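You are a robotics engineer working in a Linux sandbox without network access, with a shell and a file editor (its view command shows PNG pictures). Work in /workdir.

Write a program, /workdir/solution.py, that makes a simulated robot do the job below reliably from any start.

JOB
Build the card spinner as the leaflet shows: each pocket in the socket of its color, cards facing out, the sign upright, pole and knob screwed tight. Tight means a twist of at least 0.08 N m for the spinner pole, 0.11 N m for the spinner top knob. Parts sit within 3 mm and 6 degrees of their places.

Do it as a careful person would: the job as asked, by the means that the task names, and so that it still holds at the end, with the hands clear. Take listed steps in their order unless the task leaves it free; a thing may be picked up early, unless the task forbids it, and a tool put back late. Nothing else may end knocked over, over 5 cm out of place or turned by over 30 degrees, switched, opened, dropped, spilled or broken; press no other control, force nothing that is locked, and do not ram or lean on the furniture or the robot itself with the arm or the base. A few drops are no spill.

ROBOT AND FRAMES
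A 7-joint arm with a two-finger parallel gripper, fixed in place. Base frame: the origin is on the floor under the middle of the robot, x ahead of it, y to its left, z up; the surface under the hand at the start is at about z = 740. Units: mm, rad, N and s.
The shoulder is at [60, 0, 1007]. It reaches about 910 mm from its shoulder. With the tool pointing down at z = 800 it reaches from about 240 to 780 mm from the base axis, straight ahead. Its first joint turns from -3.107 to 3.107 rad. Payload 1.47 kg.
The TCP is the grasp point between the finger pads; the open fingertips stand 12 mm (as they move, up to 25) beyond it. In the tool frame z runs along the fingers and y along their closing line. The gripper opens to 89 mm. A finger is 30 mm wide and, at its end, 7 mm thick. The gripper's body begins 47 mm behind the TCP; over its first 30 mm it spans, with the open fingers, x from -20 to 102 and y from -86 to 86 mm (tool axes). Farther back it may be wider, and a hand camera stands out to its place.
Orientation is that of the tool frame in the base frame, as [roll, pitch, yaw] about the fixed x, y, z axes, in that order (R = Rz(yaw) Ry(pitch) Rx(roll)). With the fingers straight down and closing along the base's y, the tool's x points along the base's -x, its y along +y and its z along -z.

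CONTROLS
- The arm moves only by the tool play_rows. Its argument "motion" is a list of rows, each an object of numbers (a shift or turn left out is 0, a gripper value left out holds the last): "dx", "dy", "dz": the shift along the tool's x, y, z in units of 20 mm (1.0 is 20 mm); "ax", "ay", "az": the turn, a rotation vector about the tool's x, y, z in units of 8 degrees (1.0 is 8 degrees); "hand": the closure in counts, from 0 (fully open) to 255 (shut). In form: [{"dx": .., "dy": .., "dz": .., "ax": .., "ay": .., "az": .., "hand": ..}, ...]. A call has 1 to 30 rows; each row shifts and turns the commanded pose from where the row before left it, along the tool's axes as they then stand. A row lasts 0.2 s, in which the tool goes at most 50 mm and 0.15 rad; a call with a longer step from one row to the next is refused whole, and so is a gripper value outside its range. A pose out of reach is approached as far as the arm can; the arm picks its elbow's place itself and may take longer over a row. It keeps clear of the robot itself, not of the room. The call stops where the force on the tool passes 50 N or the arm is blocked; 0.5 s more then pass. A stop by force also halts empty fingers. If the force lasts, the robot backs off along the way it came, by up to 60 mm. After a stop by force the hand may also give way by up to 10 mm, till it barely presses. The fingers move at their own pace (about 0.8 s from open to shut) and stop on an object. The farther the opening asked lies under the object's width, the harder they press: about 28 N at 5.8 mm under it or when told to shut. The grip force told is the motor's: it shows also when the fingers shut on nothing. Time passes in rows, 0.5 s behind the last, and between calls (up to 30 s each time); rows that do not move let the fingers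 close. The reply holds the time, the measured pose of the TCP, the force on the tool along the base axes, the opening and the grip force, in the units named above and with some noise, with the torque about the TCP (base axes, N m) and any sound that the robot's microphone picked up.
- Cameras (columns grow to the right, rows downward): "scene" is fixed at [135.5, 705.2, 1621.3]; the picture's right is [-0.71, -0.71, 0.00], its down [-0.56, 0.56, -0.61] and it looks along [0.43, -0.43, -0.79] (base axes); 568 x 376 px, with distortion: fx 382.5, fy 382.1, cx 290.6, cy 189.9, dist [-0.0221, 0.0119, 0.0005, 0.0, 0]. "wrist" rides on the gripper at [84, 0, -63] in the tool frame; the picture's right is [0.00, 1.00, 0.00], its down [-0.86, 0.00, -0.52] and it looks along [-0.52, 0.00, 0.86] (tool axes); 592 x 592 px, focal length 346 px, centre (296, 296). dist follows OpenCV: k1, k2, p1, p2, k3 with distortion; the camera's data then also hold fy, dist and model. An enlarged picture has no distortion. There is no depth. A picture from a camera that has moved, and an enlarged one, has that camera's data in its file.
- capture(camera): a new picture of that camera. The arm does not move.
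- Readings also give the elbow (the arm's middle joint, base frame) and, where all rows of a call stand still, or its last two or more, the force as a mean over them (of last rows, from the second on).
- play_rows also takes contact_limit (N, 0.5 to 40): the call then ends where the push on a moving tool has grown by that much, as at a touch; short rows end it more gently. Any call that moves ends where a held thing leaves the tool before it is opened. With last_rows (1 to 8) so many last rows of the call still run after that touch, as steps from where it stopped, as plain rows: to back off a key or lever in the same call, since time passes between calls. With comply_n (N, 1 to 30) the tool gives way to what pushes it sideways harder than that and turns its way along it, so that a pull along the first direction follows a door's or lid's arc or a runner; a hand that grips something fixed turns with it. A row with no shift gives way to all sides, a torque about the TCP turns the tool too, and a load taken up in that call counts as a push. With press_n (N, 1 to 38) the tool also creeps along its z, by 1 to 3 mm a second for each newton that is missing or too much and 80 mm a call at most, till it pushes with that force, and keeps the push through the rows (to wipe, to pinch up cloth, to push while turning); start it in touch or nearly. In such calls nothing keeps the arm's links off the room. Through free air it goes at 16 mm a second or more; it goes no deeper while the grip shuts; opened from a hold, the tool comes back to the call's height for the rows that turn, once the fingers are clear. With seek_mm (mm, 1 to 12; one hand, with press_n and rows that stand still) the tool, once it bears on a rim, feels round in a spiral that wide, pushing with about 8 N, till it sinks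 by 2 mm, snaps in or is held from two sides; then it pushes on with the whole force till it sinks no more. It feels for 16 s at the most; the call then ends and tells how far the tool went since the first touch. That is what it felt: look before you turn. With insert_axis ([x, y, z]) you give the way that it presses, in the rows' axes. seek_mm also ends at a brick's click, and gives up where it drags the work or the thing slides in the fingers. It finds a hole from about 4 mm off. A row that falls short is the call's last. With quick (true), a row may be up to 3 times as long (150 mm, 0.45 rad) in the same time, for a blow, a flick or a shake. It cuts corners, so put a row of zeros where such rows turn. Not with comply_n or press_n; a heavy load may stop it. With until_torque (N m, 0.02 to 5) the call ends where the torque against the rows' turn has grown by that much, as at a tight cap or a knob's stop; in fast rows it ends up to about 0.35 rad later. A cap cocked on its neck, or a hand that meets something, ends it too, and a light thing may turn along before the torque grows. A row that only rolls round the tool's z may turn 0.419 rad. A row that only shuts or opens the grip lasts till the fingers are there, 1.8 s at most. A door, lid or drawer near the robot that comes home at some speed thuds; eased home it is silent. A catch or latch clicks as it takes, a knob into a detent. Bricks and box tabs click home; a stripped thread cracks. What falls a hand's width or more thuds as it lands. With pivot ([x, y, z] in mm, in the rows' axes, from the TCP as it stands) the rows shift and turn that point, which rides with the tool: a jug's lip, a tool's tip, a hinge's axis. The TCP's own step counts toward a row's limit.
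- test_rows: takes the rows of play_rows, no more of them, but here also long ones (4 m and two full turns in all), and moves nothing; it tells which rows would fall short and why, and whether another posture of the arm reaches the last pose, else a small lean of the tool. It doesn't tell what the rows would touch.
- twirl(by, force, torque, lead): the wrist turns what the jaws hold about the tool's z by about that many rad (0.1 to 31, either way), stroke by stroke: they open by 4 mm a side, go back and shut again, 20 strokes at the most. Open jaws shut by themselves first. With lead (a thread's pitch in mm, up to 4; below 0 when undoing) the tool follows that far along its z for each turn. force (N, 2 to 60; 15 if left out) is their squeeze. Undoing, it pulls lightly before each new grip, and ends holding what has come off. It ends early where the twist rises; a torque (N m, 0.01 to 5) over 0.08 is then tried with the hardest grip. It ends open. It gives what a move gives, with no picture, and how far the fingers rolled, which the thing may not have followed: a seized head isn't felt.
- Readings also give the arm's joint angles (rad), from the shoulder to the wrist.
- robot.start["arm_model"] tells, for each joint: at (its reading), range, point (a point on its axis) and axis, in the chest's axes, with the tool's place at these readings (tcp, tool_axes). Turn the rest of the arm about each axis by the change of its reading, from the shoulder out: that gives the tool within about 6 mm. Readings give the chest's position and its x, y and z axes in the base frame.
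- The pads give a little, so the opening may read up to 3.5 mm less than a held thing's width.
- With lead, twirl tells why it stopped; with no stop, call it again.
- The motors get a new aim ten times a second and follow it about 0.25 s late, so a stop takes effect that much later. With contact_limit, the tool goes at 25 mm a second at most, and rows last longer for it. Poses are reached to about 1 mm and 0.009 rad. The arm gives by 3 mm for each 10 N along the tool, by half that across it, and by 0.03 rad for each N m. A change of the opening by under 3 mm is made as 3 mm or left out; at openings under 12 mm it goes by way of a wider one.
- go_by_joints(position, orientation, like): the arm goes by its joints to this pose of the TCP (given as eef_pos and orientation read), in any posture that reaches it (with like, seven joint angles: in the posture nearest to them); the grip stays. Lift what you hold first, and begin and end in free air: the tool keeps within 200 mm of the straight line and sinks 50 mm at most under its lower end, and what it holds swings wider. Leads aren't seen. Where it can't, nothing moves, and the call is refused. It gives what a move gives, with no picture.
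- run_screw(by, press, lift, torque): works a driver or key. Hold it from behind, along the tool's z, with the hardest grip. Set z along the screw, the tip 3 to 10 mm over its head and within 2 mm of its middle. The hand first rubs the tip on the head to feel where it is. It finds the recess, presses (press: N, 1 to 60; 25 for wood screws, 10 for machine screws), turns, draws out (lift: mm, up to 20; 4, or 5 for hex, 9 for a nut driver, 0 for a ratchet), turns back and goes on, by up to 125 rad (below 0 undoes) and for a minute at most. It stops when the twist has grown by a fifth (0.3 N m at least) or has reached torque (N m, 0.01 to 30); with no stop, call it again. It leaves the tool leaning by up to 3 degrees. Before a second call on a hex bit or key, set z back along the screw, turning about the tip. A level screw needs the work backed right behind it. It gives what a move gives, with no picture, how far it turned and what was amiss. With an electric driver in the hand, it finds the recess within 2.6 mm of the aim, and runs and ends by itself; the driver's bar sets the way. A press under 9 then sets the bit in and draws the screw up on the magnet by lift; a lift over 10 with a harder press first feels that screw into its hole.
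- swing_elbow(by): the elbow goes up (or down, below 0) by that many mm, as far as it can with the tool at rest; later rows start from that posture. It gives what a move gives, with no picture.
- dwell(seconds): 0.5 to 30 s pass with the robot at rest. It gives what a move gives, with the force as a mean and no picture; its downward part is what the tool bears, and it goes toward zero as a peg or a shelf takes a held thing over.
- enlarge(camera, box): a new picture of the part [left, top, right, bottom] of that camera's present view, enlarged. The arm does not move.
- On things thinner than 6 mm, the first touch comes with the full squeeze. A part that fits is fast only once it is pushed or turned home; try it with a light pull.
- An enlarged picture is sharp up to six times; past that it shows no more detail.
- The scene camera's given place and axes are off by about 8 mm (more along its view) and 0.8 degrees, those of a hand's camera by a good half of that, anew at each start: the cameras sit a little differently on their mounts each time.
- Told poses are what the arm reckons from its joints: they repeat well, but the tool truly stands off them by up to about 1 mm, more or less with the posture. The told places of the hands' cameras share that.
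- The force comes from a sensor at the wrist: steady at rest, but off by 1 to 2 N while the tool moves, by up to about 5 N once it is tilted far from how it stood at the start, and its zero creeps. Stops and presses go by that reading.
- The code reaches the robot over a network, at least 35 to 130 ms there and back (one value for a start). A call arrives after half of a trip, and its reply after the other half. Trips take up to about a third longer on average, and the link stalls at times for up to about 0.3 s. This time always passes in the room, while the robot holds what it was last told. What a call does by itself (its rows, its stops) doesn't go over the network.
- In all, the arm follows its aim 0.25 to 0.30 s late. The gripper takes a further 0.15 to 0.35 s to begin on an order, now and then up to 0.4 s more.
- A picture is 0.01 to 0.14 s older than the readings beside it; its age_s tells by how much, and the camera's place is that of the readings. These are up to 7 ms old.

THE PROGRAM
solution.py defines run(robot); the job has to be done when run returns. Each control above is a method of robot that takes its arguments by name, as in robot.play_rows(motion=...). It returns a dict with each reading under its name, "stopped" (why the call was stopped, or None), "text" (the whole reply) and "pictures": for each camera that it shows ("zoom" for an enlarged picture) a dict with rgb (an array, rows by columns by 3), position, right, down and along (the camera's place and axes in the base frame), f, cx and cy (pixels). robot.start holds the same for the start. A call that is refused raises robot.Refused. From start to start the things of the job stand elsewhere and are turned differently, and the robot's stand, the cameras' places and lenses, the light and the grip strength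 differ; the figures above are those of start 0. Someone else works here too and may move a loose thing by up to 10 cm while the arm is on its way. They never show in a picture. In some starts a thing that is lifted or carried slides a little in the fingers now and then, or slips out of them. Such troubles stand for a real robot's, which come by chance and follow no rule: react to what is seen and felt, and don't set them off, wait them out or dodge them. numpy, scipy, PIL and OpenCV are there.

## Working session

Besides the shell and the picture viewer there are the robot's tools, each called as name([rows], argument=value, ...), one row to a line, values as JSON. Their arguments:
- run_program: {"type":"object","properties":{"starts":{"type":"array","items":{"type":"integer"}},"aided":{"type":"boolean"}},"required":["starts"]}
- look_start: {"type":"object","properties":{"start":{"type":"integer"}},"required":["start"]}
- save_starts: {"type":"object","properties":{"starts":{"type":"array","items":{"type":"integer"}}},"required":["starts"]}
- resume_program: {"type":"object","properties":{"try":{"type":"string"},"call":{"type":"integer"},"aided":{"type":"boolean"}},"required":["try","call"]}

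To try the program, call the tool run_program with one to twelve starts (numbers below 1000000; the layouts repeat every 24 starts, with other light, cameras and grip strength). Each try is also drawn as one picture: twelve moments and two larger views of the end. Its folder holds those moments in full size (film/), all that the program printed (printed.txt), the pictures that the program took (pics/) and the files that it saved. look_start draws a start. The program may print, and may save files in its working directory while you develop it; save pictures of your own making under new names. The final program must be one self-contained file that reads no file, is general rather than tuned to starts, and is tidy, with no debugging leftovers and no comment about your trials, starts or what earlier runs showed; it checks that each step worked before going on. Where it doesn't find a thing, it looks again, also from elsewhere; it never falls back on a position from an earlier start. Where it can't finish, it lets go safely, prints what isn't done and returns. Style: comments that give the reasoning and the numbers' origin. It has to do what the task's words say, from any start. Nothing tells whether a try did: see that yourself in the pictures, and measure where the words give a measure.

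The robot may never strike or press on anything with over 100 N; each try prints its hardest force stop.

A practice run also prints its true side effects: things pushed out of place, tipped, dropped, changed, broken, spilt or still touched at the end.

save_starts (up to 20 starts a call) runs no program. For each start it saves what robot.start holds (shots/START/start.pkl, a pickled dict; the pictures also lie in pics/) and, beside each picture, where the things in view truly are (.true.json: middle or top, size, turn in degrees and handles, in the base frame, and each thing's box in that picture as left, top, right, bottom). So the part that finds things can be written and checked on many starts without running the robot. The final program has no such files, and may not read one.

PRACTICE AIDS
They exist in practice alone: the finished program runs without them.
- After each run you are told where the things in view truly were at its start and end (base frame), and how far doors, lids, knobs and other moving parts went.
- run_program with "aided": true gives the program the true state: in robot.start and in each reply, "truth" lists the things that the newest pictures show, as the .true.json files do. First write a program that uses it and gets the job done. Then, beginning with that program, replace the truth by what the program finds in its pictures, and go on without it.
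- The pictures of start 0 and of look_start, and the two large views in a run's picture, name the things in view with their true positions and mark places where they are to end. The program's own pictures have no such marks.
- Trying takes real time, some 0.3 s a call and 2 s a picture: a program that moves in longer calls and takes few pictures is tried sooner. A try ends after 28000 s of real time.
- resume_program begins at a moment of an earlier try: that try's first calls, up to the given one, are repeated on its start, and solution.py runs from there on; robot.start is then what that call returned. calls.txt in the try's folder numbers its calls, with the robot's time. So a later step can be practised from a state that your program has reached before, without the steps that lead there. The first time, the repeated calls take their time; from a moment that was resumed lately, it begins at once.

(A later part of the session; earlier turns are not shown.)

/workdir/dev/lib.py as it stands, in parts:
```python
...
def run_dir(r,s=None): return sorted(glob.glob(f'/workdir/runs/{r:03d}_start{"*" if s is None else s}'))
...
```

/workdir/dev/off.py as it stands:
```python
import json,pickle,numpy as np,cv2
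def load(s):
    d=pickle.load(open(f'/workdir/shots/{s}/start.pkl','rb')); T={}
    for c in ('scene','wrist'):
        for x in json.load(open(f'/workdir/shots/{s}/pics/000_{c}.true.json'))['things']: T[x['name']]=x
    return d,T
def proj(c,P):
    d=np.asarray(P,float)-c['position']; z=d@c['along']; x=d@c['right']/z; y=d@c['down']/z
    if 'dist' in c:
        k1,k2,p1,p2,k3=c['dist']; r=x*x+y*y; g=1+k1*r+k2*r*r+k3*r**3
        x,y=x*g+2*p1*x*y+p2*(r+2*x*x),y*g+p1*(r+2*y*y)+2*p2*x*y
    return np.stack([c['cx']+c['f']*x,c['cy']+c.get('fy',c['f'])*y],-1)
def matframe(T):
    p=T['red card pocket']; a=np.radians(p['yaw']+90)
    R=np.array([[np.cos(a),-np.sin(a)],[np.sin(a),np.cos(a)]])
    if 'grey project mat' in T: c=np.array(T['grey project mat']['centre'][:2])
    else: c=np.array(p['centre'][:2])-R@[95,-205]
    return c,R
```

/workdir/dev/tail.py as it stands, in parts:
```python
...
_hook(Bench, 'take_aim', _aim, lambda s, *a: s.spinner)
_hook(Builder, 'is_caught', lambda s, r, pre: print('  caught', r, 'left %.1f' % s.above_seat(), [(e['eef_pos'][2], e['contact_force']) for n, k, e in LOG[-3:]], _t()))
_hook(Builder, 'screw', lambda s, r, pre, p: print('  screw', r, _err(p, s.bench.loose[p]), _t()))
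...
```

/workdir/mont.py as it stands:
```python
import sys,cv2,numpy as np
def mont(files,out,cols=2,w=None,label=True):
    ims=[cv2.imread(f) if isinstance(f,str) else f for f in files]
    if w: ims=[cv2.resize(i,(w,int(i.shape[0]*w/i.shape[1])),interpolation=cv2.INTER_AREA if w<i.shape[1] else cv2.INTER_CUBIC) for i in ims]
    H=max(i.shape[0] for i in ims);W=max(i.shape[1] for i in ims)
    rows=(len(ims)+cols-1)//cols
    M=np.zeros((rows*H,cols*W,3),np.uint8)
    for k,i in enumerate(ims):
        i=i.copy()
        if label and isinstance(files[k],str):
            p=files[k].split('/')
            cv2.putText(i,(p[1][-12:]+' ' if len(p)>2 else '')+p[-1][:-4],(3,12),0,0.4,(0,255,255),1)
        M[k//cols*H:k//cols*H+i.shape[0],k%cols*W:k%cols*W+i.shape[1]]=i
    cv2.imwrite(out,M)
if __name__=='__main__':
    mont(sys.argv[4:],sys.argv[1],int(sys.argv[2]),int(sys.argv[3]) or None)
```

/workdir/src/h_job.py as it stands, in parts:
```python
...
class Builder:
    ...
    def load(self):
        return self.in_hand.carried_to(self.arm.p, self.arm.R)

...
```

```bash
cd /workdir && sed -i "s/for n, k, e in LOG\[-3:\]\]/for n, k, e in LOG[-2:]]/" dev/tail.py; sed -i "s/\[(e\['eef_pos'\]\[2\], e\['contact_force'\]) for n, k, e in LOG\[-2:\]\]/[(e['eef_pos'][2], e['contact_force'][2]) for n, k, e in LOG[-2:] if 'eef_pos' in e]/" dev/tail.py; for s in 97 99 101 103 107 119 117; do echo "--- $s"; awk '/== pole|== top/{f=1} /== yellow/{f=0} f' runs/015_start$s/out.txt | grep -E "caught|Key|screw|first touch|lower left|put down" | sed -E 's/ +/ /g; s/drift.*F/F/; s/#[0-9]+ t[0-9]+//; s/play_rows .*went since the first touch/seek/; s/stopped in row 3: //; s/; the commanded.*//' | cut -c1-90 | tr '\n' ';'; echo; done
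```

```text
--- 97
 lower left -0.3 F [ 0.1 -0.4 0.5] ; lower left -0.3 F [-0.4 -0.8 1.3] touch ; caught False left 4.9 [(910.5, [0.0, -0.8, 0.4]), (893.0, [-0.4, -0.8, 1.3]), (898.2, [0.; lower left 0.0 F [-0.4 -0.6 1.2] touch ; _hook(Builder, 'is_caught', lambda s, r, pre: print(' caught', r, 'left %.1f' % s.above_s;KeyError: 'eef_pos'; #258 seek: [-0.1, -0.1, -1.1]']; lower left -1.3 F [ 0.5 -1. 0.5] touch ; caught False left 4.0 [(892.0, [7.0, 3.0, 4.5]), (892.0, [0.5, -1.0, 0.5]), (897.3, [0.0,; #263 seek: [-0.5, -0.2, -0.1]', 'it sank and bears again, or is held from two sides; lower left -1.1 F [ 0.5 -1. 0.7] touch ; caught False left 4.1 [(892.2, [0.3, -1.0, 1.0]), (892.2, [0.5, -1.0, 0.7]), (897.4, [0.3; lower left -1.3 F [-1. -3.2 1.8] touch ; caught False left 3.8 [(909.6, [0.1, -0.5, -0.3]), (892.0, [-1.0, -3.2, 1.8]), (897.1, [0; lower left -1.0 F [ 1.7 -0.9 0.6] touch ; _hook(Builder, 'is_caught', lambda s, r, pre: print(' caught', r, 'left %.1f' % s.above_s;KeyError: 'eef_pos'; #287 seek: [0.0, -0.2, -2.6]']; lower left -4.0 F [ 2.4 -0.2 0.5] touch ; caught False left 0.8 [(889.2, [1.4, -0.4, 7.3]), (889.2, [2.4, -0.2, 0.5]), (894.0, [0.2; #292 seek: [0.4, 0.2, -0.2]', 'it sank and bears again, or is held from two sides; lower left -4.1 F [-0.2 -0.8 1.4] touch ; caught False left 1.0 [(889.1, [0.0, -0.8, 1.5]), (889.1, [-0.2, -0.8, 1.4]), (894.2, [0.; lower left 5.6 F [ 0.1 -0.8 0.1] touch ; put down True ; lower left -0.8 F [ 0.3 -0.6 0.8] ; lower left -0.1 F [ 0. -0.8 0.8] touch ; caught False left 4.6 [(910.1, [0.0, -0.7, 0.4]), (892.7, [0.0, -0.8, 0.8]), (897.4, [0.0; lower left -0.3 F [-0.2 -0.8 0.9] touch ; _hook(Builder, 'is_caught', lambda s, r, pre: print(' caught', r, 'left %.1f' % s.above_s;KeyError: 'eef_pos'; #340 seek: [-0.5, -0.2, -0.1]', 'it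 sank and bears again, or is held from two sides; lower left -0.5 F [ 0. -0.8 0.6] touch ; caught False left 4.5 [(892.4, [1.2, -0.1, -0.3]), (892.4, [0.0, -0.8, 0.6]), (897.4, [0.; #345 seek: [-0.4, -0.2, -0.2]', 'it sank and bears again, or is held from two sides; lower left -0.5 F [ 0.5 -0.6 1.1] touch ; caught False left 4.4 [(892.3, [1.2, -0.2, 0.6]), (892.3, [0.5, -0.6, 1.1]), (897.2, [0.5; lower left -0.6 F [ 0. -1. 0.9] touch ; caught False left 4.5 [(910.0, [0.4, -0.4, -0.1]), (892.3, [0.0, -1.0, 0.9]), (897.4, [0.; lower left -0.5 F [ 0.1 -1.2 0.4] touch ; _hook(Builder, 'is_caught', lambda s, r, pre: print(' caught', r, 'left %.1f' % s.above_s;KeyError: 'eef_pos'; #369 seek: [0.2, 0.3, -0.7]']; lower left -1.9 F [ 1.5 -0.8 -0.8] touch ; caught False left 3.6 [(891.6, [-5.3, -5.2, 10.1]), (891.0, [1.5, -0.8, -0.8]), (896.5, [; #374 seek: [-0.1, -0.2, -0.4]', 'it sank and bears again, or is held from two sides; lower left -2.4 F [ 0.3 -0.5 1. ] touch ; caught False left 2.5 [(890.5, [0.4, -0.1, 0.8]), (890.5, [0.3, -0.5, 1.0]), (895.4, [0.4; lower left 7.6 F [ 0.9 -0.7 1.1] touch ; put down True ; lower left -0.4 F [ 0.4 -0.8 0.6] ; lower left -0.1 F [-0.1 -1.1 1. ] touch ; caught True left -0.1 [(893.1, [-0.1, -1.1, 1.0]), (893.1, [-0.6, -1.7, -0.6]), (893.1, [; screw True err [-0.4 -0.1 -0.5] tilt 0/0 ; lower left -0.1 F [ 0.3 -0.6 0.9] ; put down False ; lower left 10.3 F [ 0.1 -0.4 1. ] touch ; put down True ; lower left 0.0 F [ 0.8 -0.8 0.5] ; lower left 1.1 F [ 0.6 -0.6 1.6] touch ; caught True left 1.1 [(962.6, [0.6, -0.6, 1.6]), (962.6, [0.4, -0.2, 1.0]), (962.6, [0.6,; screw True err [-0.2 0.1 -0. ] tilt 0/0 ;
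--- 99
 lower left -0.6 F [ 0.3 0.5 -0.4] ; lower left 0.8 F [ 0.1 0. -0.2] touch ; caught False left 5.1 [(909.7, [0.2, 0.4, -1.0]), (893.8, [0.1, 0.0, -0.2]), (898.1, [0.5; lower left 0.7 F [-0.1 -0.2 -0.7] touch ; caught True left 0.7 [(893.7, [-0.1, -0.2, -0.7]), (893.7, [-0.2, -1.1, -1.4]), (893.7, [; screw True err [ 0.1 -0.3 -0.5] tilt 0/0 ; lower left 0.2 F [ 0.5 -0.2 -0.8] ; put down False ; lower left 9.3 F [ 0.4 -0.5 0.4] touch ; put down True ; lower left 0.2 F [-0.8 -1. -0.7] ; lower left -0.4 F [ 0.6 -0.8 0.2] touch ; caught False left 4.7 [(974.3, [0.4, -0.7, -0.1]), (962.0, [0.6, -0.8, 0.2]), (967.1, [0.; lower left -0.1 F [ 0.7 -0.8 0. ] touch ; _hook(Builder, 'is_caught', lambda s, r, pre: print(' caught', r, 'left %.1f' % s.above_s;KeyError: 'eef_pos'; #531 seek: [-0.4, -0.2, -0.6]']; lower left -0.7 F [3.3 1.1 0.1] touch ; caught False left 3.8 [(961.4, [4.7, 3.0, 6.0]), (961.4, [3.3, 1.1, 0.1]), (966.1, [0.8, ; #536 seek: [-0.4, -1.7, -0.4]']; lower left -0.2 F [ 3.4 1.9 -0.4] touch ; caught False left 4.9 [(962.2, [5.4, 9.6, 7.4]), (961.6, [3.4, 1.9, -0.4]), (966.7, [0.6,; lower left -0.5 F [ 0.1 -0.7 0.8] touch ; caught False left 4.7 [(973.8, [0.8, -0.9, -0.5]), (961.9, [0.1, -0.7, 0.8]), (967.1, [0.; lower left -0.7 F [ 0.4 -0.9 0.3] touch ; caught True left -0.7 [(961.7, [0.4, -0.9, 0.3]), (961.7, [-0.9, -1.5, 0.2]), (961.7, [-0; screw True err [ 0.3 -0.4 -0. ] tilt 0/0 ;
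--- 101
 lower left -1.3 F [ 0. 0. -0.1] ; lower left -0.2 F [-1.8 -2.5 1.6] touch ; caught False left 3.7 [(911.4, [0.2, -0.2, -0.3]), (893.6, [-1.8, -2.5, 1.6]), (897.5, [0; lower left -0.4 F [ 0.1 -0.3 0.3] touch ; caught True left -0.2 [(893.4, [0.1, -0.3, 0.3]), (893.6, [0.9, -0.3, -0.4]), (893.6, [0.; screw True err [-0.7 0.3 -0.5] tilt 0/0 ; lower left -0.1 F [-0.2 0.1 -0.8] ; lower left 0.4 F [ 1.7 -1. 0.9] touch ; caught True left 0.4 [(962.5, [1.7, -1.0, 0.9]), (962.5, [1.9, -1.7, 0.3]), (962.5, [1.5,; screw True err [-0.2 0.9 -0. ] tilt 0/0 ;
--- 103
 lower left -0.0 F [ 0. -0.3 0.4] ; lower left -0.2 F [-0.4 -0.3 0.4] touch ; caught False left 5.0 [(910.7, [0.1, -0.1, -0.2]), (893.5, [-0.4, -0.3, 0.4]), (898.7, [0; lower left -0.2 F [-0.5 -0.3 0.6] touch ; _hook(Builder, 'is_caught', lambda s, r, pre: print(' caught', r, 'left %.1f' % s.above_s;KeyError: 'eef_pos'; #164 seek: [0.2, -0.2, -2.3]']; lower left -2.6 F [0.3 1.4 0.4] touch ; caught False left 1.0 [(891.1, [0.0, 1.5, 7.1]), (891.2, [0.3, 1.4, 0.4]), (894.8, [-1.0,; #169 seek: [0.3, 0.4, -2.1]']; lower left -4.7 F [0.3 2.8 0. ] touch ; caught False left -1.0 [(889.0, [-2.6, 2.9, 7.6]), (889.0, [0.3, 2.8, 0.0]), (892.7, [-0.; lower left -1.0 F [-2.2 0.3 0.5] touch ; caught False left 3.8 [(908.1, [-0.2, -0.4, -0.1]), (889.1, [-2.2, 0.3, 0.5]), (893.9, [-; lower left -1.0 F [-2.8 0.4 0.8] touch ; _hook(Builder, 'is_caught', lambda s, r, pre: print(' caught', r, 'left %.1f' % s.above_s;KeyError: 'eef_pos'; #193 seek: [-0.5, -0.3, -0.1]', 'it sank and bears again, or is held from two sides; lower left -1.2 F [-0.1 0. 0.7] touch ; caught False left 4.0 [(888.9, [0.6, 0.4, -0.3]), (888.9, [-0.1, 0.0, 0.7]), (894.1, [0.0; #198 seek: [-0.5, -0.3, -0.1]', 'it sank and bears again, or is held from two sides; lower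 left -1.0 F [0.4 0.1 0.5] touch ; caught False left 4.3 [(889.1, [1.4, 0.5, 0.3]), (889.1, [0.4, 0.1, 0.5]), (894.4, [0.0, ; lower left 8.0 F [ 0.1 -0.1 0.8] touch ; put down True ; lower left -0.1 F [0.3 0.2 0.2] ; lower left 0.0 F [0.4 0.2 0.5] touch ; caught False left 5.4 [(911.3, [0.1, 0.0, -0.3]), (893.5, [0.4, 0.2, 0.5]), (898.9, [0.3,; lower left 0.0 F [-0.2 -0.1 0.8] touch ; _hook(Builder, 'is_caught', lambda s, r, pre: print(' caught', r, 'left %.1f' % s.above_s;KeyError: 'eef_pos'; #251 seek: [-0.5, -0.3, -0.1]', 'it sank and bears again, or is held from two sides; lower left -0.0 F [-0.5 -0.3 0.6] touch ; caught False left 5.0 [(893.5, [1.0, 0.5, -0.5]), (893.5, [-0.5, -0.3, 0.6]), (898.5, [0.; #256 seek: [-0.6, -0.2, -0.1]', 'it sank and bears again, or is held from two sides; lower left -0.1 F [0.4 0.5 0.8] touch ; caught False left 5.5 [(893.4, [1.9, 0.9, -0.1]), (893.4, [0.4, 0.5, 0.8]), (899.0, [0.0,; lower left -0.2 F [-0.3 -0.1 0.7] touch ; caught False left 4.8 [(911.0, [0.0, -0.1, -0.2]), (893.3, [-0.3, -0.1, 0.7]), (898.3, [0; lower left -0.2 F [-0.2 -0.4 0.4] touch ; _hook(Builder, 'is_caught', lambda s, r, pre: print(' caught', r, 'left %.1f' % s.above_s;KeyError: 'eef_pos'; #280 seek: [-0.6, -0.4, -0.1]', 'it sank and bears again, or is held from two sides; lower left -0.2 F [0.1 0. 0.4] touch ; caught False left 5.2 [(893.3, [1.3, 0.7, 0.1]), (893.3, [0.1, 0.0, 0.4]), (898.7, [0.1, ; #285 seek: [-0.5, -0.2, -0.1]', 'it sank and bears again, or is held from two sides; lower left -0.3 F [ 0.1 -0.2 0.7] touch ; caught False left 4.8 [(893.2, [0.8, 0.1, 0.4]), (893.2, [0.1, -0.2, 0.7]), (898.3, [0.3,; lower left 10.0 F [ 0.2 -0.4 0.5] touch ; put down True ; lower left 0.1 F [ 0.1 -0.2 0.3] ; lower left 1.0 F [0.7 0.3 0.5] touch ; caught True left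 1.0 [(895.1, [0.7, 0.3, 0.5]), (895.1, [0.7, 0.4, 0.0]), (895.1, [0.6, 0; screw True err [ 0.6 -0.1 -0.5] tilt 0/0 ; lower left -0.4 F [ 0.1 0.4 -0.1] ; lower left -0.5 F [-1.9 0.5 1.3] touch ; caught False left 5.0 [(975.1, [-1.0, -0.4, 0.6]), (962.2, [-1.9, 0.5, 1.3]), (967.7, [-0; lower left -0.2 F [-1.3 -0.6 1.3] touch ; _hook(Builder, 'is_caught', lambda s, r, pre: print(' caught', r, 'left %.1f' % s.above_s;KeyError: 'eef_pos'; #624 seek: [-1.0, -0.4, -0.3]', 'it sank and bears again, or is held from two sides; lower left 0.1 F [-0.5 0. 1.5] touch ; caught False left 4.7 [(962.7, [0.3, 0.7, 1.2]), (962.7, [-0.5, 0.0, 1.5]), (967.4, [-1.0; #629 seek: [0.0, -0.3, -0.3]']; lower left -0.5 F [0.6 1.8 0.7] touch ; caught True left 0.4 [(962.0, [0.6, 1.8, 0.7]), (962.9, [1.6, 2.3, 1.5]), (962.9, [2.4, 3; screw True err [ 0.5 0.6 -0. ] tilt 0/0 ;
--- 107
 lower left -0.1 F [ 0.1 -0.1 0. ] ; lower left -0.4 F [0.6 0.4 0.3] touch ; caught True left -0.2 [(893.8, [0.6, 0.4, 0.3]), (893.9, [0.3, 0.2, -0.5]), (894.0, [-0.1; screw True err [-0.4 -0.1 -0.5] tilt 0/0 ; lower left 0.0 F [-0.2 -0.1 0.7] ; lower left -0.7 F [0.4 2.3 1. ] touch ; caught False left 4.2 [(975.2, [-0.2, 0.0, 0.2]), (962.0, [0.4, 2.3, 1.0]), (967.0, [-0.2; lower left -0.2 F [1.7 1.6 0.7] touch ; _hook(Builder, 'is_caught', lambda s, r, pre: print(' caught', r, 'left %.1f' % s.above_s;KeyError: 'eef_pos'; #769 seek: [0.3, 1.6, -0.7]', 'it sank and bears again, or is held from two sides; lower left 0.3 F [-0.9 -0.5 0.9] touch ; caught False left 4.8 [(963.0, [-1.6, -0.7, 0.5]), (963.0, [-0.9, -0.5, 0.9]), (967.5, [-; #774 seek: [-1.2, 0.4, -0.4]']; lower left 0.5 F [-0.2 -0.2 1.7] touch ; caught False left 5.1 [(963.1, [-0.4, -1.1, 7.7]), (963.2, [-0.2, -0.2, 1.7]), (967.8, [-; lower left 0.4 F [-3. -0.3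 0.7] touch ; caught True left 0.3 [(963.3, [-3.0, -0.3, 0.7]), (963.2, [0.0, 0.1, -0.1]), (963.2, [-0.; screw True err [ 0.5 0.3 -0. ] tilt 0/0 ;
--- 119
 lower left 0.1 F [-0.2 -0.1 -0.1] ; lower left -0.3 F [ 0.6 -1.7 0.4] touch ; caught True left -0.3 [(893.2, [0.6, -1.7, 0.4]), (893.2, [-0.3, -1.9, -0.9]), (893.2, [-; screw True err [-0.6 0.4 -0.5] tilt 0/0 ; lower left -0.7 F [-0.1 0.1 -0.5] ; lower left -0.8 F [ 2.1 -0.6 -3.7] touch ; caught False left 6.1 [(973.5, [-0.2, 0.0, -0.6]), (961.0, [2.1, -0.6, -3.7]), (967.9, [-; lower left -0.6 F [ 1. -0.9 -0.5] touch ; caught True left 0.1 [(961.1, [1.0, -0.9, -0.5]), (961.9, [0.5, 0.2, 1.5]), (961.9, [0.2,; screw True err [-0.5 0.5 -0. ] tilt 0/0 ;
--- 117
 lower left -0.6 F [0.1 0.2 0.1] ; lower left -0.3 F [-2.7 -1.2 0.5] touch ; caught False left 4.8 [(910.4, [0.3, 0.0, -1.0]), (892.5, [-2.7, -1.2, 0.5]), (897.6, [0.; lower left -0.2 F [-0.1 -0.1 0. ] touch ; _hook(Builder, 'is_caught', lambda s, r, pre: print(' caught', r, 'left %.1f' % s.above_s;KeyError: 'eef_pos'; #228 seek: [2.5, 0.8, -3.1]']; lower left -3.6 F [ 0. 0.1 -1. ] touch ; caught True left -3.6 [(889.2, [0.0, 0.1, -1.0]), (889.2, [-1.7, 0.8, -2.5]), (889.2, [-0; screw True err [ 0.8 -0.7 -0.5] tilt 0/0 ; lower left 0.4 F [-0.8 0.1 -1.7] ; lower left 0.7 F [-0.6 -0.2 2.5] touch ; caught False left 5.4 [(973.2, [0.2, -0.4, 1.5]), (961.8, [-0.6, -0.2, 2.5]), (966.5, [-0; lower left 0.6 F [-0.2 -0.1 2.7] touch ; _hook(Builder, 'is_caught', lambda s, r, pre: print(' caught', r, 'left %.1f' % s.above_s;KeyError: 'eef_pos'; #492 seek: [1.4, 2.3, 0.5]']; lower left 0.6 F [-6.1 -4.4 3. ] touch ; caught True left 0.6 [(961.6, [-6.1, -4.4, 3.0]), (961.6, [-4.2, -2.9, -3.8]), (961.6, [-; screw True err [ 0.2 -0.4 -0. ] tilt 0/0 ;
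```

```bash
cd /workdir && awk '/== pole/{f=1} f' runs/015_start104/out.txt | cut -c1-170 | head -40; awk '/== sign drum/{f=1} f' runs/015_start107/out.txt | cut -c1-150 | head -24
```

```text
== pole #127 t173 cpu 42
  refine peg holder True 1.18 err [-2.3  0.4 -0.6] tilt 0/0 yaw -90.9/-91 #133 t182
  refine pole True 0.89 err [-0.8  0.3 -0.6] tilt 0/0 #133 t182
  refine peg holder True 1.15 err [-2.7  0.4 -0.7] tilt 0/0 yaw -90.8/-91 #136 t185
  refine pole True 1.01 err [-0.5  0.3 -0.7] tilt 0/0 #136 t185
  lower left 0.8 drift [-0.7  0.1] F [ 0.1 -0.4  0.6]  #140 t194
  took pole o 15.5 held [-0.   -0.54 83.76] err [-0.7  0.2 -0.7] tilt 1/0 lean 0 q [-0.06  0.17 -0.29  2.22  0.06  0.75 -0.57] #145 t197
      #146 play_rows [499.7, -160.6, 934.9] F [0.1, -0.3, 0.6] o 0.0 ['stopped in row 3: the held thing left the tool; the commanded pose is now the measured one']
pole: it slipped out of the fingers
== pole #148 t201 cpu 47
  search pole 3 views ['0.96', '0.81', '0.74'] err [-85.  531.6 -67. ] tilt 90/0 #157 t210
  search pole 2 views ['0.68', '0.59', '0.54'] err [-85.  492.2 -67. ] tilt 90/0 #167 t221
  search pole 2 views ['0.67', '0.62', '0.57'] err [-88.6 282.8 -67. ] tilt 90/0 #179 t235
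  search pole 2 views ['0.73', '0.63', '0.57'] err [-100.   680.4  -76. ] tilt 90/0 #190 t249
  search pole 3 views ['0.82', '0.77', '0.77'] err [ 21.  -70.2 -67. ] tilt 90/0 #203 t268
  search pole 3 views ['0.81', '0.74', '0.72'] err [ 93.1 144.5 -67. ] tilt 90/0 #216 t292
  find pole False #216 t292
pole: it isn't to be seen
== pole #217 t298 cpu 66
  search pole 3 views ['0.96', '0.83', '0.82'] err [-85.1 531.4 -67. ] tilt 90/0 #227 t310
  search pole 2 views ['0.71', '0.62', '0.58'] err [-85.1 492.  -67. ] tilt 90/0 #237 t322
  search pole 2 views ['0.72', '0.61', '0.55'] err [-88.5 286.5 -67. ] tilt 90/0 #249 t336
  search pole 0 views ['0.25'] err [ 20.5 327.5  44.5] tilt 0/0 #249 t336
  search pole 3 views ['0.78', '0.74', '0.73'] err [ 93.3 144.1 -67. ] tilt 90/0 #262 t354
  find pole False #262 t354
pole: it isn't to be seen
== pole #263 t360 cpu 77
  search pole 3 views ['0.95', '0.81', '0.75'] err [-85.2 531.1 -67. ] tilt 90/0 #273 t371
  search pole 2 views ['0.69', '0.60', '0.56'] err [-84.8 492.9 -67. ] tilt 90/0 #283 t382
  search pole 2 views ['0.71', '0.67', '0.66'] err [-93.5 403.3 -12.5] tilt 0/0 #295 t396
  search pole 2 views ['0.90', '0.60', '0.54'] err [317.5 242.  -67. ] tilt 90/0 #307 t411
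  find pole True #307 t411
pole: no grasp is free
== pole #309 t415 cpu 85
  search pole 2 views ['0.88', '0.61', '0.45'] err [317.5 242.4 -67. ] tilt 90/0 #320 t427
pole: no grasp is free
== pole #322 t430 cpu 86
  search pole 2 views ['0.88', '0.63', '0.56'] err [317.4 242.1 -67. ] tilt 90/0 #333 t442
pole: no grasp is free
Not done: pole, yellow pocket, green pocket, blue pocket, red pocket, sign plate, sign drum, top knob
== sign drum #358 t539 cpu 66
  search sign drum 1 views ['0.89', '0.25'] err [-1.6 -3.5 -6. ] tilt 180/18 #362 t543
  refine sign drum True 1.02 err [-1.2 -3.7 -6. ] tilt 0/18 #366 t552
  search sign drum 1 views ['0.58', '0.25'] err [ 1.6 -2.2  1.2] tilt 90/18 #369 t558
  search sign drum 3 views ['1.06', '0.15'] err [ 1.4 -1.9  1.1] tilt 90/18 #379 t568
  search sign drum 1 views ['0.88', '0.25'] err [-1.2 -3.6 -6. ] tilt 180/18 #383 t575
  find sign drum True #383 t575
  refine sign drum True 1.00 err [-1.3 -4.  -6. ] tilt 0/18 #386 t582
  search sign drum 1 views ['0.58', '0.25'] err [-3.7 -2.4 -6. ] tilt 180/18 #389 t589
  search sign drum 3 views ['1.08', '0.18'] err [ 0.7 -2.   1.1] tilt 90/18 #399 t600
  search sign drum 1 views ['0.88', '0.25'] err [-1.3 -3.3 -6. ] tilt 0/18 #403 t605
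  find sign drum True #403 t605
  refine sign drum True 1.02 err [-1.2 -4.  -6. ] tilt 0/18 #406 t612
  search sign drum 1 views ['0.63', '0.25'] err [-3.3 -2.4 -6. ] tilt 0/18 #409 t618
  search sign drum 3 views ['1.07', '0.15'] err [ 0.9 -2.3  1.1] tilt 90/18 #419 t628
  search sign drum 1 views ['0.88', '0.25'] err [-1.4 -3.5 -6. ] tilt 180/18 #423 t635
  find sign drum True #423 t635
  refine sign drum True 1.02 err [-1.4 -3.9 -6. ] tilt 0/18 #426 t642
  search sign drum 1 views ['0.63', '0.25'] err [1.2 0.1 1.1] tilt 90/18 #429 t649
  search sign drum 3 views ['1.07', '0.14'] err [ 1.1 -2.1  1.1] tilt 90/18 #439 t660
  search sign drum 1 views ['0.88', '0.25'] err [-1.5 -3.3 -6. ] tilt 0/18 #443 t665
  find sign drum True #443 t665
  refine sign drum True 0.99 err [-1.4 -3.8 -6. ] tilt 0/18 #446 t672
  search sign drum 1 views ['0.59', '0.25'] err [-3.2 -2.6 -6. ] tilt 180/18 #449 t678
```

```bash
cd /workdir && awk '/== foot/{f=1} /== bear/{f=0} f' runs/015_start117/out.txt | cut -c1-200; cd dev; python3 slides.py 15 2>&1 | cut -c1-170; python3 - <<'E'
from lib import *
for s in (117,99):
  L=pickle.load(open(run_dir(15,s)[0]+'/log.pkl','rb'))
  for i in range(40,95):
    e=L[i][2]
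    if e.get('finger_force',0)>10 or 'left the' in e['text']: print(s,i,L[i][0],e.get('eef_pos'),e.get('contact_force'),e['opening'],e['finger_force'],e['time'])
E
```

```text
== foot #29 t40 cpu 18
  search foot 2 views ['1.30'] err [ 0.5 -0.3  0. ] tilt 0/0 #36 t66
  refine foot True 1.30 err [ 0.5 -0.4  0.1] tilt 0/0 #40 t72
  refine foot True 1.32 err [ 0.6 -0.4  0.1] tilt 0/0 #43 t77
  lower left -0.1 drift [0.  0.3] F [-0.4 -0.5  0.1]  #45 t83
  took foot o 11.9 held [-2.96  0.21 51.1 ] err [0.6 0.  0.1] tilt 1/0 lean 5 q [ 0.22  0.97  0.02  1.07  0.02  1.01 -0.28] #49 t86
      #51 play_rows [688.3, 160.3, 822.2] F [0.0, -0.3, -0.3] o 0.0 ['stopped in row 8: the held thing left the tool; the commanded pose is now the measured one']
foot: it slipped out of the fingers
== foot #54 t96 cpu 24
  search foot 3 views ['1.28', '0.37', '0.26'] err [ 0.7 -0.8  0.1] tilt 0/0 #64 t105
  search foot 2 views ['1.25'] err [-0.  -0.8  0.1] tilt 0/0 #72 t115
  find foot True #72 t115
  refine foot True 1.30 err [-0.1 -0.7  0.1] tilt 0/0 #76 t121
  refine foot True 1.28 err [-0.2 -0.8 -0. ] tilt 0/0 #79 t127
  lower left 0.1 drift [0.  0.2] F [ 0.1 -0.2  0.1]  #81 t133
  took foot o 11.9 held [ 0.22  0.1  51.7 ] err [ 0.4 -0.3  0.1] tilt 1/0 lean -0 q [ 0.23  0.96  0.02  1.07 -0.02  1.11 -0.52] #85 t136
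  lower left 13.3 drift [ 0.2 -0.4] F [  0.4   0.  -12.2] touch #88 t143
  refine foot True 0.91 err [0.7 0.  3.8] tilt 1/0 #93 t149
tart101 203 SLIP yellow card pocket z 954.6 t 404.8 held since 401.1 play_rows
tart101 241 SLIP yellow card pocket z 950.9 t 460.1 held since 456.3 play_rows
tart101 467 SLIP sign drum z 877.7 t 747.3 held since 744.0 play_rows
tart103 81 spinner turntable tool [-1.4 -0.7  4.4] world [-0.5  0.6 -4.6] tilt 1 -> 3 moved [ -33. -190.   -4.] dt 6.8 ['like', 'orientation']
tart104 146 SLIP spinner pole z 934.9 t 198.8 held since 195.8 play_rows
tart107 83 spinner turntable tool [-0.2 -0.7  3.7] world [-0.   0.8 -3.7] tilt 0 -> 3 moved [  27. -320.   19.] dt 5.5 ['like', 'orientation']
tart107 93 spinner turntable tool [0.4 0.1 4.4] world [ 0.8  0.6 -4.3] tilt 0 -> 0 moved [  0.   0. -47.] dt 16.0 ['contact_limit']
tart107 237 green card pocket tool [-0.1  0.4 13.3] world [  0.2   0.4 -13.3] tilt 0 -> 0 moved [ -0.   1. 210.] dt 4.7 []
tart117 50 spinner foot tool [ 0.1 -0.1 13.5] world [  0.9   0.8 -13.5] tilt 0 -> 0 moved [-1.  0. 14.] dt 3.2 []
tart117 51 SLIP spinner foot z 822.2 t 89.9 held since 84.5 play_rows
tart117 87 spinner foot tool [-0.6  0.3  2.5] world [-0.2 -0.6 -2.5] tilt 1 -> 0 moved [-41. -14.   4.] dt 6.0 []
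tart117 228 spinner pole tool [-3.6 -0.2 -2.1] world [-3.5 -0.7  2.2] tilt 1 -> 0 moved [ 2. -0. -8.] dt 39.7 ['press_n', 'seek_mm', 'insert_axis']
tart117 379 red card pocket tool [0.5 0.1 5.3] world [ 0.3  0.3 -5.3] tilt 0 -> 1 moved [  1.   1. -64.] dt 14.6 []
start97 287 spinner pole tool [ 0.1 -0.2 -2.3] world [-0.1  0.2  2.3] tilt 1 -> 1 moved [ 1. -0. -7.] dt 82.3 ['press_n', 'seek_mm', 'insert_axis']
start99 112 SLIP spinner turntable z 932.5 t 163.8 held since 160.3 play_rows
117 46 play_rows [748.1, 164.1, 800.5] [-0.9, -0.4, 0.3] 11.9 25.0 84.5
117 47 play_rows [748.1, 164.1, 800.5] [-1.3, -0.5, 0.1] 11.9 24.9 85.4
117 48 play_rows [748.1, 164.1, 800.5] [-1.0, -0.2, 0.0] 11.9 25.4 86.3
117 50 play_rows [747.3, 164.3, 814.0] [-2.3, 0.0, -12.1] 11.6 25.0 87.7
117 51 play_rows [688.3, 160.3, 822.2] [0.0, -0.3, -0.3] 0.0 20.4 89.9
117 52 play_rows [688.7, 160.1, 791.6] [0.2, -0.6, 0.0] 0.0 20.5 92.2
117 82 play_rows [726.9, 164.3, 801.0] [0.2, 0.0, 0.3] 11.9 25.2 134.6
117 83 play_rows [726.9, 164.3, 801.0] [0.1, -0.2, 0.2] 11.9 25.3 135.4
117 84 play_rows [726.9, 164.3, 801.0] [0.1, -0.4, 0.3] 11.9 24.6 136.3
117 86 play_rows [724.9, 164.1, 817.2] [0.0, 0.0, -16.0] 11.9 24.3 137.8
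117 87 play_rows [684.1, 149.7, 821.7] [0.1, 0.5, -15.7] 11.9 25.0 140.6
117 88 play_rows [684.3, 149.3, 805.0] [0.4, 0.0, -12.2] 11.9 24.8 142.8
99 42 play_rows [665.5, 233.8, 800.9] [-0.2, 0.7, -0.2] 11.9 27.6 78.5
99 43 play_rows [665.5, 233.8, 800.9] [-0.5, 1.3, -0.3] 11.9 27.3 79.3
99 44 play_rows [665.5, 233.8, 800.9] [-0.6, 1.4, -0.1] 11.9 28.1 80.1
99 46 play_rows [663.6, 232.2, 814.4] [-1.9, -0.6, -17.9] 11.9 27.7 81.3
99 47 play_rows [659.2, 230.4, 821.5] [0.5, 0.0, -16.3] 11.9 28.2 83.0
99 48 play_rows [659.8, 230.6, 800.9] [0.7, 0.2, -13.7] 11.9 27.8 85.3
99 67 play_rows [446.7, 256.4, 775.3] [0.4, 0.4, -0.4] 37.3 27.4 111.4
99 68 play_rows [446.7, 256.5, 775.3] [0.0, 0.5, -0.4] 37.3 28.2 112.2
99 69 play_rows [446.7, 256.5, 775.3] [0.0, 0.3, -0.2] 37.3 27.6 113.0
99 71 play_rows [447.0, 257.2, 880.8] [0.3, 0.0, -0.3] 37.3 27.9 114.9
99 72 go_by_joints [660.3, 230.4, 898.8] [0.4, 0.2, -0.7] 37.3 28.4 116.8
99 73 play_rows [659.9, 230.7, 898.5] [0.4, 0.1, -0.5] 37.3 28.0 117.6
99 75 play_rows [659.2, 230.7, 875.0] [0.4, 0.4, -1.1] 37.3 28.0 118.9
99 76 play_rows [659.5, 230.5, 875.5] [0.2, 0.3, -0.4] 37.3 27.8 119.7
99 78 play_rows [660.0, 230.9, 853.6] [0.1, 0.5, -0.1] 37.3 28.2 121.1
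99 79 play_rows [660.6, 231.0, 793.3] [0.4, 0.2, 0.3] 37.3 27.9 125.2
```

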